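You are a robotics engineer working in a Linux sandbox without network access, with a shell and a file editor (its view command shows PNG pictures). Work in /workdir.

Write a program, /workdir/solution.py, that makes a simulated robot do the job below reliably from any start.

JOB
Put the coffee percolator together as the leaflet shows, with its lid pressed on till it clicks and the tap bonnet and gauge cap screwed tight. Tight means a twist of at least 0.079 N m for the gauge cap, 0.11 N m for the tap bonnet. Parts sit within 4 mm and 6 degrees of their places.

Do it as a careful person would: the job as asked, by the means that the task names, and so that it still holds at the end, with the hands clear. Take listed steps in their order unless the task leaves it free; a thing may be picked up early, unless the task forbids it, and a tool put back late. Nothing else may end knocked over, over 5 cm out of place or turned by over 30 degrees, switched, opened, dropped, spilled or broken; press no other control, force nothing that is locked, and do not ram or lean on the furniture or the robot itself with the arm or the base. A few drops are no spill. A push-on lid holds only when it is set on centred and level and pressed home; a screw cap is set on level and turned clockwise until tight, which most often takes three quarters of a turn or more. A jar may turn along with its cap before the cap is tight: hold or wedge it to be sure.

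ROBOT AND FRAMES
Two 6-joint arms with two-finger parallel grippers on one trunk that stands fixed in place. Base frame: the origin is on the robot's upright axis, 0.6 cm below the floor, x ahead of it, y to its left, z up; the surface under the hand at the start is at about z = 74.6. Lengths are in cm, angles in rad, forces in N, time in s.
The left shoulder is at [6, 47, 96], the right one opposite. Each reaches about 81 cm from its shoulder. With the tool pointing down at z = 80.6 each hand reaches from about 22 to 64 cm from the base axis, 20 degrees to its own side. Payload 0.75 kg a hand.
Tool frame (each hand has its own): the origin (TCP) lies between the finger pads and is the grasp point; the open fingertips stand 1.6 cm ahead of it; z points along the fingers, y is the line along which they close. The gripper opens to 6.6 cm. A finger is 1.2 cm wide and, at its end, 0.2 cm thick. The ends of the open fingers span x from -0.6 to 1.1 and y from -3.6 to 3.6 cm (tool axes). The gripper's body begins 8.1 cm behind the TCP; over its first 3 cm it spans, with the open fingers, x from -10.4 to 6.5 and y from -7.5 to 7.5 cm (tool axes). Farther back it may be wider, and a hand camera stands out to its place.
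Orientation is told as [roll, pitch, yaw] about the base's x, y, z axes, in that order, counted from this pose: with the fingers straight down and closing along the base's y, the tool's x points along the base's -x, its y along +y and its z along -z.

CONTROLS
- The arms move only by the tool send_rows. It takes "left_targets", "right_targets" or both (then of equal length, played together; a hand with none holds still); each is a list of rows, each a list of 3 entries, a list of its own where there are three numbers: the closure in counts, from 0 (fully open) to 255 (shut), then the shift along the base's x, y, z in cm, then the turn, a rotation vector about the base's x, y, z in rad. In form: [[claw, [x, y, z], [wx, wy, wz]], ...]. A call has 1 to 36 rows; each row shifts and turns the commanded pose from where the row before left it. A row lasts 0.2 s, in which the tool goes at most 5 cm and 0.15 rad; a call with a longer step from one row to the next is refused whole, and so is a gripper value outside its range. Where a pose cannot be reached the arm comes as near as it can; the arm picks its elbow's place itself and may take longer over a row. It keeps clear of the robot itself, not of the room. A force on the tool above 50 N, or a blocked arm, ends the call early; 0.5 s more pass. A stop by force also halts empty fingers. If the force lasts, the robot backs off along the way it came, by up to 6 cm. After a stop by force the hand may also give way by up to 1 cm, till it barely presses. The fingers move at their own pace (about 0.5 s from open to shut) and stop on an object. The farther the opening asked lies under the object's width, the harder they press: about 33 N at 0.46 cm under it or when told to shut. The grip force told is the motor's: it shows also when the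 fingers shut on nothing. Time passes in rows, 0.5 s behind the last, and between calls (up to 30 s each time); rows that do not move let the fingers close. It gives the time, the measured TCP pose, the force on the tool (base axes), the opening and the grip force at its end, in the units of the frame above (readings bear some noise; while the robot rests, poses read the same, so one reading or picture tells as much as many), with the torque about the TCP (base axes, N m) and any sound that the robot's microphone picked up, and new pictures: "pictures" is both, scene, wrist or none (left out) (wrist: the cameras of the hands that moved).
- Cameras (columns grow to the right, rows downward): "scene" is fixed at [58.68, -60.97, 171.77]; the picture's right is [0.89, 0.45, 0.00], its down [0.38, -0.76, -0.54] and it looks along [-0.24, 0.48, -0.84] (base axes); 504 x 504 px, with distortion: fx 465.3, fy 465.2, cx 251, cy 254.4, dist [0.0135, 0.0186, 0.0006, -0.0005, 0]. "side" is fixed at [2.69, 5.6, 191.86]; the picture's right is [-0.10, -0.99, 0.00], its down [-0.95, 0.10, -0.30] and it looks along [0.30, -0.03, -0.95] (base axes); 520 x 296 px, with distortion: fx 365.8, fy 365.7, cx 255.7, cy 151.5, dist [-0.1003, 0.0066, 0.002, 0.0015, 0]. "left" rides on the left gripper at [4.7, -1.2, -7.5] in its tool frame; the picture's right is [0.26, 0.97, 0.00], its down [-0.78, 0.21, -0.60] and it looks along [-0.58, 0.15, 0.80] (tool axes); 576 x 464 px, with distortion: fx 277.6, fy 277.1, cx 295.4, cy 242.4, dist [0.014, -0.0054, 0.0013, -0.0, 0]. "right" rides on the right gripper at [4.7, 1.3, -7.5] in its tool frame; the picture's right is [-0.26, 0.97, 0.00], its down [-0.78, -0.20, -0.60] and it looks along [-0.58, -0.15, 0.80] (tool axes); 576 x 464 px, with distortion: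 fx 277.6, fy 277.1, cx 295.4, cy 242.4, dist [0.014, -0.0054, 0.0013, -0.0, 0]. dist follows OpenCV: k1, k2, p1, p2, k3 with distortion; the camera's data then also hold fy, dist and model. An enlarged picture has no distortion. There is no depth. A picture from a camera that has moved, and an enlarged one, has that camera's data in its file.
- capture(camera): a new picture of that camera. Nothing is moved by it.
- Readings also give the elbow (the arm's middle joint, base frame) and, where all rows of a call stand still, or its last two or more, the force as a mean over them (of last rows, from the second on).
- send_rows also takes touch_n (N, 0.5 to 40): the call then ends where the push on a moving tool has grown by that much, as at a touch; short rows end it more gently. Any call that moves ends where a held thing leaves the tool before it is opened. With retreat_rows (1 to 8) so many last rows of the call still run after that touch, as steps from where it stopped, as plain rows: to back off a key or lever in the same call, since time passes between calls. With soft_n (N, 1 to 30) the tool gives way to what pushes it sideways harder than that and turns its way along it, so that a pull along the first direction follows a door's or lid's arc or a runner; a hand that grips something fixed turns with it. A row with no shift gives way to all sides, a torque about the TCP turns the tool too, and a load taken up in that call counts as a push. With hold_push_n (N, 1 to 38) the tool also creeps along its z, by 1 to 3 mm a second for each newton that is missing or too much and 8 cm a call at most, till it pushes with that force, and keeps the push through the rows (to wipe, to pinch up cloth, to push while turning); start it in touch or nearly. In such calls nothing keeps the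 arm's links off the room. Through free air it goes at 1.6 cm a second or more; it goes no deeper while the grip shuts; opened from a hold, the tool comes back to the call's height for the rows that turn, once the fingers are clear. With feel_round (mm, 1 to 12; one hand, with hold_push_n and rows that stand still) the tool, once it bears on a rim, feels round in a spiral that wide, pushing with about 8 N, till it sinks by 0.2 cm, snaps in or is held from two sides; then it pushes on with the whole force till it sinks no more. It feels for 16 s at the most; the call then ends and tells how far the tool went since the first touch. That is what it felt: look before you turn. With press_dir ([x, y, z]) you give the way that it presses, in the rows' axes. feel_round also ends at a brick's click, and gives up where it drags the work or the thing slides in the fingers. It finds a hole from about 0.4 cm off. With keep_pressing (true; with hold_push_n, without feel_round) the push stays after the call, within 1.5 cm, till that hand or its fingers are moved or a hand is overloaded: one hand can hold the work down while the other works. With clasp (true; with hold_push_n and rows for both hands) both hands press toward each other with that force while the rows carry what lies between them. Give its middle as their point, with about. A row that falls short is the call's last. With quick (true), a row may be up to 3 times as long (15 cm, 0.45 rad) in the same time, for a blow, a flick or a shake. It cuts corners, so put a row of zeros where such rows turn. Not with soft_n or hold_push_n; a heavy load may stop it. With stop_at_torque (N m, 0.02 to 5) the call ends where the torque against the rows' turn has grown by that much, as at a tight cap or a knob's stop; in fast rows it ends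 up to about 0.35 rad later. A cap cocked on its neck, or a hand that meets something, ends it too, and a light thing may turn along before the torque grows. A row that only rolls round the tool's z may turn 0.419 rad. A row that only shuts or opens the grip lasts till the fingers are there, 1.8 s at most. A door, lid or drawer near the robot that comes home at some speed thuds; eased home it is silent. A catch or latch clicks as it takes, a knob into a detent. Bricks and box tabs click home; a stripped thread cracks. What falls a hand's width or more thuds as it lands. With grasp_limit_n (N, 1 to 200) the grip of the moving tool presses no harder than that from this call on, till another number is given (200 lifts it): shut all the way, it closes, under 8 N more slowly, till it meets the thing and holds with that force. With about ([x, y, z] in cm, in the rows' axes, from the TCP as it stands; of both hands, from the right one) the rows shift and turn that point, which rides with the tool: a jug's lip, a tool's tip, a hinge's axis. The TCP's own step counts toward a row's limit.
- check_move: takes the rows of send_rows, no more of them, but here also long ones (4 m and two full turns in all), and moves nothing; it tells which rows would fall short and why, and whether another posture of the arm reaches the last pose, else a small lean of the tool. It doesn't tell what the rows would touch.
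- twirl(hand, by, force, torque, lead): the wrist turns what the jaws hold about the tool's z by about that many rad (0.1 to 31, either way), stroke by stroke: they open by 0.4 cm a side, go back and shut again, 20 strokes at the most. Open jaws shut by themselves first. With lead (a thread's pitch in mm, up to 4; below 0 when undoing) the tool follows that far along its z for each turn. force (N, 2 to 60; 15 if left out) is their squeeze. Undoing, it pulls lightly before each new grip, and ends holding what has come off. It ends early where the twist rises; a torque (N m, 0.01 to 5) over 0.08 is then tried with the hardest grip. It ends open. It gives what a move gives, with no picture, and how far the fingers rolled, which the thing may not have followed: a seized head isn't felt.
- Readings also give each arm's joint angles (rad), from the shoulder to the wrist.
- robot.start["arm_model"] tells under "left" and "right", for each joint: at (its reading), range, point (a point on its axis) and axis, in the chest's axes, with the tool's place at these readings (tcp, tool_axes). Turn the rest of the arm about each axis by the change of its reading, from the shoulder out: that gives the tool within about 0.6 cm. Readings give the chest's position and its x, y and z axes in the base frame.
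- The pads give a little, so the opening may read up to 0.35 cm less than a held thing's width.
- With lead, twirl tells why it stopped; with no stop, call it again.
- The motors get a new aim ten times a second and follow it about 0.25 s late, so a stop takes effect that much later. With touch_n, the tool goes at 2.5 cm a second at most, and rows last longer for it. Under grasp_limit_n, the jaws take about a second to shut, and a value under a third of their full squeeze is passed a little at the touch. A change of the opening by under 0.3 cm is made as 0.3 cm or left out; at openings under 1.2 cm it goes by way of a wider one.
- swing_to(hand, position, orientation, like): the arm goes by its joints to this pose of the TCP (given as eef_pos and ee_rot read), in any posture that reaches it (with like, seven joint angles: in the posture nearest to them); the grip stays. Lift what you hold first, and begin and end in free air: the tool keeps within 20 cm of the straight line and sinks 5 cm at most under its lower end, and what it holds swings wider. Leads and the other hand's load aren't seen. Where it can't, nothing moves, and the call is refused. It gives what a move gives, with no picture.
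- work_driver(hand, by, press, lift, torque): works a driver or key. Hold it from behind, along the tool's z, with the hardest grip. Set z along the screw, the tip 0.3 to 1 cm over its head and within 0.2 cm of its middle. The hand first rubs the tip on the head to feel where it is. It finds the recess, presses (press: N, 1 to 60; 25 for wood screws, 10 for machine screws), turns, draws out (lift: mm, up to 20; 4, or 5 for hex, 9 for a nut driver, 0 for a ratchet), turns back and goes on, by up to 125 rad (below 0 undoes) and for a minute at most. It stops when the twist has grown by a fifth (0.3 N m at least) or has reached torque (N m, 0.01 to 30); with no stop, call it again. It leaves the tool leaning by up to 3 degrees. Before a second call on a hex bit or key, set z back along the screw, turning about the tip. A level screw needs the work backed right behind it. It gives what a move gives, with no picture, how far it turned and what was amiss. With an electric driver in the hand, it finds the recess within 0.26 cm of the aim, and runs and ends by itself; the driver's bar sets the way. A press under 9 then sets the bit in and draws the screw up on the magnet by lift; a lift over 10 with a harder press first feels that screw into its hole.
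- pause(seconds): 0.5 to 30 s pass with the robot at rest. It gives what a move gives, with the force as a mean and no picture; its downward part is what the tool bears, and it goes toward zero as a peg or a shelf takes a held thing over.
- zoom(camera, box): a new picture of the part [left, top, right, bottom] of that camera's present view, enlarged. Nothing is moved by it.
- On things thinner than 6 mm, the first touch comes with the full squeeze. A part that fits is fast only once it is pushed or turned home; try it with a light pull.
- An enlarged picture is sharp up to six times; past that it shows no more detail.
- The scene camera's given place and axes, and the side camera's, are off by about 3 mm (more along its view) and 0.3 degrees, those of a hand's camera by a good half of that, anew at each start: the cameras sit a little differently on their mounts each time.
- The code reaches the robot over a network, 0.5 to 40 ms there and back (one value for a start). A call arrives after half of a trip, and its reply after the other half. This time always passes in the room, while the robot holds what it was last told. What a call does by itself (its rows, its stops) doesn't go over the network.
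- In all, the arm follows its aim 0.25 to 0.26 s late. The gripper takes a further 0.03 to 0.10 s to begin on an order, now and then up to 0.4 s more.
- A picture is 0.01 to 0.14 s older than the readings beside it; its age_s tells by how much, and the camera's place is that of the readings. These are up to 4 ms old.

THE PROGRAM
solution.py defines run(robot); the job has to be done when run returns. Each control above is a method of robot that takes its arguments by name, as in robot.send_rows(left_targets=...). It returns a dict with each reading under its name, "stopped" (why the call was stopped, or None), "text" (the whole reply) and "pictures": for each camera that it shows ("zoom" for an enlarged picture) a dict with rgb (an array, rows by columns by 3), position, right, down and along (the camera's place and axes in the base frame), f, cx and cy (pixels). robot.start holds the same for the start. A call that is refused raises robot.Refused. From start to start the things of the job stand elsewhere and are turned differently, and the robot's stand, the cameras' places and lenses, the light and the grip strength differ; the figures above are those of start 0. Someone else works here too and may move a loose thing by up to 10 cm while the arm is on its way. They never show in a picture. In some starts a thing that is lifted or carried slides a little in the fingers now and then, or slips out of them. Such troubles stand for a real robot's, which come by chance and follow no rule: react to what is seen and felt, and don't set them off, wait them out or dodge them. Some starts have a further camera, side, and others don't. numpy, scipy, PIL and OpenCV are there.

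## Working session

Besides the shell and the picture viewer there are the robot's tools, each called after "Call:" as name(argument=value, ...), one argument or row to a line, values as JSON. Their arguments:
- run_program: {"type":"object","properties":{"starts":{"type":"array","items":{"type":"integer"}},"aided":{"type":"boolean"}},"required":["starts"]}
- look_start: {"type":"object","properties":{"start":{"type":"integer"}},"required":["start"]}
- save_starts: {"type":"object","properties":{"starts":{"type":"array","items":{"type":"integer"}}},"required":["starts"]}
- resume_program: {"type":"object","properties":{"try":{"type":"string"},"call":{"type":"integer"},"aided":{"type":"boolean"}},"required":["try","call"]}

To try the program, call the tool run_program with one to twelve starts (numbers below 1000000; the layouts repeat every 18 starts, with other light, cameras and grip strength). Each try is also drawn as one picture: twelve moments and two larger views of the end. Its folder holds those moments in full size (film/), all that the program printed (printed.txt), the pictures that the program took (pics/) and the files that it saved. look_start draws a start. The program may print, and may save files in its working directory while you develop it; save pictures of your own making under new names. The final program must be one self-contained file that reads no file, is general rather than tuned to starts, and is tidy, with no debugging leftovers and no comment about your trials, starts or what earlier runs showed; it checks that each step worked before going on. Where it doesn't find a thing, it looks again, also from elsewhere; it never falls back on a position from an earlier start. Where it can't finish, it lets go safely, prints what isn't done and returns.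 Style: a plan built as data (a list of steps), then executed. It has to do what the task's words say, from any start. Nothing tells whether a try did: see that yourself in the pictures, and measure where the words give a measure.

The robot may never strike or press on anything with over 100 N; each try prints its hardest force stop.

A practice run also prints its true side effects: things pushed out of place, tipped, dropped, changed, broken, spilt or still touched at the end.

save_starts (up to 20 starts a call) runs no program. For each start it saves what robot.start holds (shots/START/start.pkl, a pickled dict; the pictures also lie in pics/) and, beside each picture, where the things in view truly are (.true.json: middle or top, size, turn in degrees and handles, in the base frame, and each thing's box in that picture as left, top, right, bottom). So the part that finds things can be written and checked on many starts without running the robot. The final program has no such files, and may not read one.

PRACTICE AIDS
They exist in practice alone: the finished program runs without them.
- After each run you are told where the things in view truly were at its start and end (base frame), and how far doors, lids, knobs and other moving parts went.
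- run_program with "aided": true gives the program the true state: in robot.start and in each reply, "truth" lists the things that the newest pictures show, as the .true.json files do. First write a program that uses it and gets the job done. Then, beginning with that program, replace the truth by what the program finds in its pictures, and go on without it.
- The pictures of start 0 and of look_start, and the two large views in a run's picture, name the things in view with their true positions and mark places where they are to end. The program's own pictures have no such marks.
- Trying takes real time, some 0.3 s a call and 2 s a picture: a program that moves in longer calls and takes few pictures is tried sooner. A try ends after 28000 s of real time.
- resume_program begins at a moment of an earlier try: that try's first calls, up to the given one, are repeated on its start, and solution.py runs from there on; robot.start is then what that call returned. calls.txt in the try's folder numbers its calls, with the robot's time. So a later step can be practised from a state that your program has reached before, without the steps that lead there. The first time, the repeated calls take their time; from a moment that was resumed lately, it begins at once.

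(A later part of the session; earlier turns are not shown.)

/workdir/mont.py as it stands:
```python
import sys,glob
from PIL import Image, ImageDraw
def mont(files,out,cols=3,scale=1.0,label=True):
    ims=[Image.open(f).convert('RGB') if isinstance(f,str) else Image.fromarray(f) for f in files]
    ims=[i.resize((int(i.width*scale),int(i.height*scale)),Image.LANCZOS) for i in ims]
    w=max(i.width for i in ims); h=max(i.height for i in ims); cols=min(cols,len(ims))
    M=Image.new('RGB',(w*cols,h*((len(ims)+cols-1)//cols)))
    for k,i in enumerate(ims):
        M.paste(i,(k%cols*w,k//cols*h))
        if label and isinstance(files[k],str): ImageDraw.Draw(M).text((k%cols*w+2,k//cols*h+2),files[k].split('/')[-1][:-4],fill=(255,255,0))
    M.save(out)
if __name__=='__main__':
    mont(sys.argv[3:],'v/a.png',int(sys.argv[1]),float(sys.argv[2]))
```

View /workdir/v/a.png

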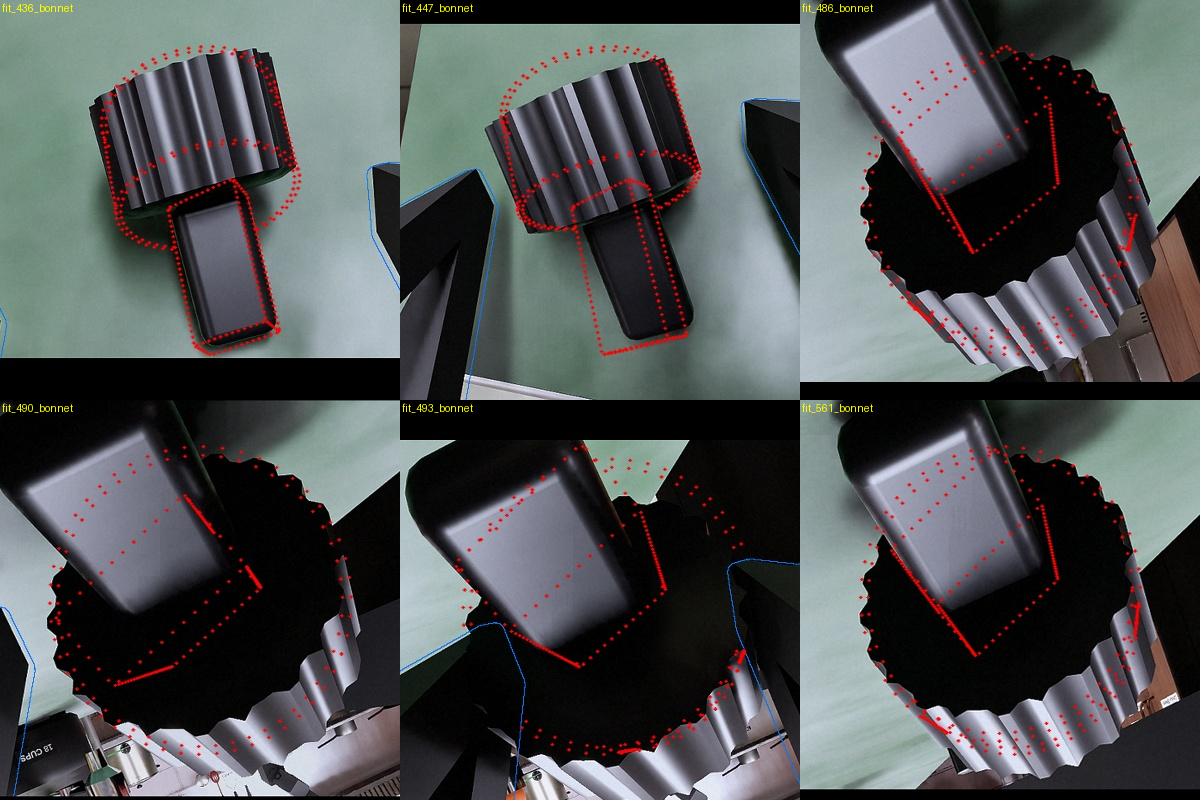

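```bash
cd /workdir && cat off.py | cut -c1-200; grep 'state surveyed' runs/045_start224/out.txt | tr -d '\n'; sed -n '/^class Leeway/,$p' parts/e_fitting.py
```

```text
import glob,sys
import os
os.system("rm -f v/a.png")
from mont import mont
for f in sorted(glob.glob('/workdir/parts/*.py'))+['/workdir/exp/dev.py']: exec(compile(open(f).read(),f,'exec'))
def load(run):
    L=log_of(run); S=L[0][2]; arms=[Arm(s,S) for s in SIDES]; V=[]; T={}
    for n,(name,k,r) in enumerate(L):
        if 'left_eef_pos' in r:
            for a in arms: a.read(r)
        for a in arms:
            key='zoom' if name=='zoom' and k['camera']==a.side else a.side
            if key in r['pictures']: V.append(View(a,r['pictures'][key])); V[-1].n=n
        for t in r.get('truth',[]): T.setdefault(t['name']+('' if t['name']!='leaflet' else 'LR'[t['centre'][1]<0]),t)
    return arms,V,T
def calibrated(run,upto=1e9):
    f=f'v/c_{run}_{upto}.pkl'; arms,V,T=load(run)
    if os.path.exists(f):
        for a,d in zip(arms,pickle.load(open(f,'rb'))): a.__dict__.update(d)
    else:
        print('met',calibrate(arms,[v for v in V if 0<v.n<upto and abs(v.centre[0]-V[0].centre[0])<.01])); pickle.dump([a.__dict__ for a in arms],open(f,'wb'))
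    for v in V: v.place()
    return arms,V,T
def show_cal(arms):
    for a in arms: print(a.side,a.offsets/DEG,'mount',a.mount[:3,3],rotvec(a.mount[:3,:3]@a.told_mount[:3,:3].T)/DEG,'foot',carry(a.foot,a.shoulder[None])[0]-a.shoulder,rotvec(a.foot[:3,:3])/DEG)
def dims(make,d,pose,views,leeway,sd=.3,reaches=(.2,.15,.12,.1,.08,.06,.05,.04,.03,.02,.02,.015,.015),others=(),fixed=()):
    keys=[k for k in d if k not in fixed]; d=dict(d); th=lambda dd,p:Thing(Shape('x',make(**dd)),p)
    g=globals(); mc=g['mark_count']; g['mark_count']=lambda l:40
    for reach in reaches:
        t=th(d,pose); pivot,moves=leeway.moves(t); J=[];r=[];c=[]
        for s in sightings(t,views,others,pivot,moves):
            w=max(reach*s.scale,.8); o,cl=s.nearest_edges(w); fl=[(s.view.project(th({**d,k:d[k]+1e-6},pose).outline(s.view.eye)[0][s.seen])[0]-s.pixels)*1e6*sd for k in keys]
            J.append(np.sum(np.concatenate([s.flow,fl])*s.normals,-1)/w); r.append(o/w); c.append(cl*s.weights)
        J=np.concatenate(J,1);r=np.concatenate(r);c=np.concatenate(c); x=np.zeros(len(J))
        for _ in range(4):
            w=c/(1+(r-x@J)**2)**2; H=J*w@J.T+np.eye(len(J)); x=np.linalg.solve(H,J@(w*r))
        pose=moved(t,pivot,x[:len(moves)]@moves).pose
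        for k,v in zip(keys,x[len(moves):]): d[k]+=v*sd
    e=np.sqrt(np.diag(np.linalg.inv(H)))[len(moves):]*sd
    print('share %.2f'%(w.sum()/len(w)),pose[:3,3],' '.join(f'{k}={d[k]:.3f}'+'?'*int(s>.04) for k,s in zip(keys,e))); g['mark_count']=mc
    return th(d,pose)
import io
def state(run,n):
    G=globals()
    class U_(pickle.Unpickler):
        def persistent_load(s,k): return None if k=='@robot' else G[k]
    return U_(open(f'runs/{run}/state_{n}.pkl','rb')).load()
def views_of(run,shop,base=0):
    L=log_of(run); V={}
    for a in shop.arms: a.load=None
    for n,(name,k,r) in enumerate(L):
        if 'left_eef_pos' in r:
            for a in shop.arms: a.read(r)
        for a in shop.arms:
            key='zoom' if name=='zoom' and k['camera']==a.side else a.side
            if key in r['pictures']: V[n+base]=View(a,r['pictures'][key])
    return V
def log_of(run):
    L=[]
    with open(f'runs/{run}/log.pkl','rb') as f:
        try:
            while True:
                x=pickle.load(f); L+=x if isinstance(x,list) else [x]
        except EOFError: return L
def tour_views(L,shop,end):
    views=[]; T={}
    for a in shop.arms: a.load=None
    for n in range(end-15,end+1):
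        name,k,r=L[n]
        for t in r.get('truth') or []: T[t['name']]=t
        for a in shop.arms:
            if 'left_eef_pos' in r: a.read(r)
            if a.side in r['pictures'] and name=='send_rows': views.append(View(a,r['pictures'][a.side]))
    return views,T
  #434 state surveyed  #468 state surveyed  #484 state surveyed  #527 state surveyed  #543 state surveyed  #559 state surveyedclass Leeway:
    """How far a thing may be from where it is supposed: shifts along given axes and turns about them."""
    shifts: tuple
    turns: tuple = (0, 0, 0)
    origin: np.ndarray = None

    def moves(self, thing):
        """The pivot, and one row of shift and turn for each freedom."""
        origin = frame(thing.place) if self.origin is None else self.origin
        sizes = np.r_[self.shifts, self.turns]
        return origin[:3, 3], (np.kron(np.eye(2), origin[:3, :3].T) * sizes[:, None])[sizes > 0]


JUST_THERE = Leeway((0.04, 0.04, 0.04))


def moved(thing, pivot, move):
    return Thing(thing.shape, frame(pivot + move[:3], rot(move[3:])) @ frame(-pivot) @ thing.pose)


class Sighting:
    """The edges of a thing that one view should show, and how their pixels go along with its moves."""

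    def __init__(self, thing, view, others, pivot, moves):
        points, directions = thing.outline(view.eye)
        pixels, depth = view.project(points)
        along = (view.project(points + 0.01 * directions)[0] - pixels) * (100 * depth / view.focal[0])[:, None]
        seen = view.shows(pixels) & (depth > 1)
        for hiding in [thing, *others, *(load for load in view.loads if load.shape is not thing.shape)]:
            if seen.any():
                seen[seen] = ~hiding.hides(view.eye, points[seen], 0.02 if hiding is thing else -0.03)
        self.view, self.seen, self.pixels = view, seen, pixels[seen]
        self.normals = unit(along[seen, ::-1] * [1, -1]).astype(np.float32)
        self.weights = np.minimum(norm(along[seen]), 1)
        self.scale = view.focal[0] / depth[seen].mean() if seen.any() else 1.0
        shifts = moves[:, None, :3] + np.cross(moves[:, None, 3:], points[seen] - pivot)
        self.flow = (view.project(points[seen] + 1e-3 * shifts)[0] - self.pixels) * 1e3

    def level(self, width):
        """The size of picture in which an edge is about so many pixels wide."""
        return int(np.clip(math.log2(max(width, 1)), 0, 5))

    def support(self, guesses, width):
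        pixels = self.pixels + np.tensordot(guesses, self.flow, 1)
        return self.view.edges_at(pixels, self.normals, self.level(width))[1] @ self.weights

    def nearest_edges(self, width):
        """For each pixel, how far along its normal an edge is and how clear."""
        level = self.level(width / 2.5)
        steps = np.arange(-12, 13) * max(width / 5, 0.5)
        pixels = self.pixels[:, None] + steps[:, None] * self.normals[:, None]
        strength, clear = self.view.edges_at(pixels, self.normals[:, None], level)
        strength = ndimage.gaussian_filter1d(strength, 0.8, axis=1)
        left, here, right = strength[:, :-2], strength[:, 1:-1], strength[:, 2:]
        clear = clear[:, 1:-1] * ((here > left) & (here >= right))
        best = np.arange(len(here)), np.argmax(clear * np.sqrt(here) * np.exp(-0.5 * (steps[1:-1] / width) ** 2), 1)
        fine = 0.5 * (right - left)[best] / np.maximum((2 * here - left - right)[best], 1e-6)
        return steps[1:-1][best[1]] + np.clip(fine, -1, 1) * (steps[1] - steps[0]), clear[best]


@dataclass
class Fit:
    """A thing as the views show it, with the share of its edge points that they bear out, of so many expected."""
    thing: Thing
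    share: float = 0.0
    expected: float = 0.0


def sightings(thing, views, others, pivot, moves):
    found = (Sighting(thing, view, others, pivot, moves) for view in views)
    return [sighting for sighting in found if len(sighting.pixels) >= 6]


def rough_guesses(found, freedoms):
    """Searches the leeway from coarse to fine; returns the few guesses that lay most edges right."""
    random = np.random.default_rng(0)
    across = np.concatenate([np.sum(s.flow * s.normals, -1) / s.scale for s in found], 1)
    effects, directions = np.linalg.eigh(across @ across.T / across.shape[1])
    effects = np.sqrt(np.maximum(effects, 1e-12))
    finest = max(0.015, 0.5 / max(s.scale for s in found))
    grain = finest
    while np.prod(np.maximum(4 * effects / grain, 1)) > 1200:
        grain *= 1.2
    guesses = random.uniform(-2, 2, (1500, freedoms))
    guesses[:300] /= 2
    while True:
        support = sum(s.support(guesses, grain * s.scale) for s in found) * np.exp(-0.012 * np.sum(guesses ** 2, 1))
        kept = []
        for _ in range(8):
            kept.append(guesses[support.argmax()])
            support[norm((guesses - kept[-1]) @ directions * effects) < 1.5 * grain] *= 0.01
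        if grain < finest:
            return kept[:3]
        spread = random.normal(size=(50, 1, freedoms)) * np.minimum(0.6 * grain / effects, 0.5) @ directions.T
        guesses = np.concatenate([kept, *(kept + spread)])
        grain *= 0.6


def refine(thing, views, others, pivot, moves, guess):
    """Draws the thing's outline onto the nearest edges, by least squares."""
    for reach in (0.08, 0.05, 0.03, 0.025):
        found = sightings(moved(thing, pivot, guess @ moves), views, others, pivot + guess @ moves[:, :3], moves)
        if not found:
            return Fit(thing)
        widths = [max(reach * s.scale, 0.6 + 12 * reach) for s in found]
        edges = [s.nearest_edges(width) for s, width in zip(found, widths)]
        off = np.concatenate([edge[0] / width for edge, width in zip(edges, widths)])
        slope = np.concatenate([np.sum(s.flow * s.normals, -1) / width for s, width in zip(found, widths)], 1)
        counts = np.concatenate([s.weights for s in found])
        clear = counts * np.concatenate([edge[1] for edge in edges])
        step = np.zeros(len(moves))
        for _ in range(5):
            weight = clear / (1 + (off - step @ slope) ** 2) ** 2
            step = np.linalg.solve(slope * weight @ slope.T + np.eye(len(moves)), slope @ (weight * off) - guess)
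        guess = guess + step
    return Fit(moved(thing, pivot, guess @ moves), weight.sum() / max(counts.sum(), 25 * len(views)), counts.sum())


def fit(thing, views, leeway, others=()):
    """The pose within the leeway in which the thing's outline best matches the edges in the views."""
    pivot, moves = leeway.moves(thing)
    found = sightings(thing, views, others, pivot, moves)
    if not found:
        return Fit(thing)
    return max((refine(thing, views, others, pivot, moves, guess) for guess in rough_guesses(found, len(moves))),
               key=lambda result: result.share)


def fit_firmly(thing, views, narrow, wide, others=()):
    """The fit within the narrow leeway, unless the wide one gives a clearly better match."""
    close, far = fit(thing, views, narrow, others), fit(thing, views, wide, others)
    return far if close.share < 0.85 * far.share else close
```

```bash
cd /workdir && ls && wc -l parts/*.py && cat mk.py && cat off.py
```

```text
chk.py
d
dry.py
e.py
ed.py
exp
mk.py
mont.py
o
off.py
parts
pics
plot.py
runs
s
shots
solution.py
src
start0
t1.py
t10.py
t11.py
t12.py
t13.py
t14.py
t15.py
t16.py
t17.py
t18.py
t18b.py
t19.py
t19b.py
t2.py
t20.py
t20b.py
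t21.py
t22.py
t23.py
t3.py
t4.py
t5.py
t6.py
t7.py
t8.py
t9.py
tab.py
td.py
td2.py
td3.py
td4.py
td5.py
td6.py
te.py
tf.py
tg.py
tl.py
ts.py
tw.py
v
   106 parts/a_geometry.py
   243 parts/b_arm.py
   160 parts/c_view.py
   210 parts/d_shapes.py
    98 parts/d_things.py
   137 parts/e_fitting.py
   146 parts/e_search.py
   292 parts/f_planning.py
   150 parts/g_shop.py
   680 parts/h_skills.py
    52 parts/i_plan.py
  2274 total
#!/usr/bin/env python3
"""mk.py [run call] [exp files] [K=V]"""
import sys,glob,base64
a=sys.argv[1:]; s=''.join(open(f).read() for f in sorted(glob.glob('parts/*.py')))
if a!=['final']:
    s+=open('exp/dev.py').read()+open('exp/trace.py').read()
    if a and '_start' in a[0]:
        s+='\nSTATE=%r\nBASE=%s\n'%(base64.b64encode(open(f'runs/{a[0]}/state_{a[1]}.pkl','rb').read()),a[1]); a=a[2:]
    for x in a: s+='\n'+(x if '=' in x else open('exp/%s.py'%x).read())+'\n'
open('solution.py','w').write(s); compile(s,'solution.py','exec')
import glob,sys
import os
os.system("rm -f v/a.png")
from mont import mont
for f in sorted(glob.glob('/workdir/parts/*.py'))+['/workdir/exp/dev.py']: exec(compile(open(f).read(),f,'exec'))
def load(run):
    L=log_of(run); S=L[0][2]; arms=[Arm(s,S) for s in SIDES]; V=[]; T={}
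    for n,(name,k,r) in enumerate(L):
        if 'left_eef_pos' in r:
            for a in arms: a.read(r)
        for a in arms:
            key='zoom' if name=='zoom' and k['camera']==a.side else a.side
            if key in r['pictures']: V.append(View(a,r['pictures'][key])); V[-1].n=n
        for t in r.get('truth',[]): T.setdefault(t['name']+('' if t['name']!='leaflet' else 'LR'[t['centre'][1]<0]),t)
    return arms,V,T
def calibrated(run,upto=1e9):
    f=f'v/c_{run}_{upto}.pkl'; arms,V,T=load(run)
    if os.path.exists(f):
        for a,d in zip(arms,pickle.load(open(f,'rb'))): a.__dict__.update(d)
    else:
        print('met',calibrate(arms,[v for v in V if 0<v.n<upto and abs(v.centre[0]-V[0].centre[0])<.01])); pickle.dump([a.__dict__ for a in arms],open(f,'wb'))
    for v in V: v.place()
    return arms,V,T
def show_cal(arms):
    for a in arms: print(a.side,a.offsets/DEG,'mount',a.mount[:3,3],rotvec(a.mount[:3,:3]@a.told_mount[:3,:3].T)/DEG,'foot',carry(a.foot,a.shoulder[None])[0]-a.shoulder,rotvec(a.foot[:3,:3])/DEG)
def dims(make,d,pose,views,leeway,sd=.3,reaches=(.2,.15,.12,.1,.08,.06,.05,.04,.03,.02,.02,.015,.015),others=(),fixed=()):
    keys=[k for k in d if k not in fixed]; d=dict(d); th=lambda dd,p:Thing(Shape('x',make(**dd)),p)
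    g=globals(); mc=g['mark_count']; g['mark_count']=lambda l:40
    for reach in reaches:
        t=th(d,pose); pivot,moves=leeway.moves(t); J=[];r=[];c=[]
        for s in sightings(t,views,others,pivot,moves):
            w=max(reach*s.scale,.8); o,cl=s.nearest_edges(w); fl=[(s.view.project(th({**d,k:d[k]+1e-6},pose).outline(s.view.eye)[0][s.seen])[0]-s.pixels)*1e6*sd for k in keys]
            J.append(np.sum(np.concatenate([s.flow,fl])*s.normals,-1)/w); r.append(o/w); c.append(cl*s.weights)
        J=np.concatenate(J,1);r=np.concatenate(r);c=np.concatenate(c); x=np.zeros(len(J))
        for _ in range(4):
            w=c/(1+(r-x@J)**2)**2; H=J*w@J.T+np.eye(len(J)); x=np.linalg.solve(H,J@(w*r))
        pose=moved(t,pivot,x[:len(moves)]@moves).pose
        for k,v in zip(keys,x[len(moves):]): d[k]+=v*sd
    e=np.sqrt(np.diag(np.linalg.inv(H)))[len(moves):]*sd
    print('share %.2f'%(w.sum()/len(w)),pose[:3,3],' '.join(f'{k}={d[k]:.3f}'+'?'*int(s>.04) for k,s in zip(keys,e))); g['mark_count']=mc
    return th(d,pose)
import io
def state(run,n):
    G=globals()
    class U_(pickle.Unpickler):
        def persistent_load(s,k): return None if k=='@robot' else G[k]
    return U_(open(f'runs/{run}/state_{n}.pkl','rb')).load()
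def views_of(run,shop,base=0):
    L=log_of(run); V={}
    for a in shop.arms: a.load=None
    for n,(name,k,r) in enumerate(L):
        if 'left_eef_pos' in r:
            for a in shop.arms: a.read(r)
        for a in shop.arms:
            key='zoom' if name=='zoom' and k['camera']==a.side else a.side
            if key in r['pictures']: V[n+base]=View(a,r['pictures'][key])
    return V
def log_of(run):
    L=[]
    with open(f'runs/{run}/log.pkl','rb') as f:
        try:
            while True:
                x=pickle.load(f); L+=x if isinstance(x,list) else [x]
        except EOFError: return L
def tour_views(L,shop,end):
    views=[]; T={}
    for a in shop.arms: a.load=None
    for n in range(end-15,end+1):
        name,k,r=L[n]
        for t in r.get('truth') or []: T[t['name']]=t
        for a in shop.arms:
            if 'left_eef_pos' in r: a.read(r)
            if a.side in r['pictures'] and name=='send_rows': views.append(View(a,r['pictures'][a.side]))
    return views,T
```

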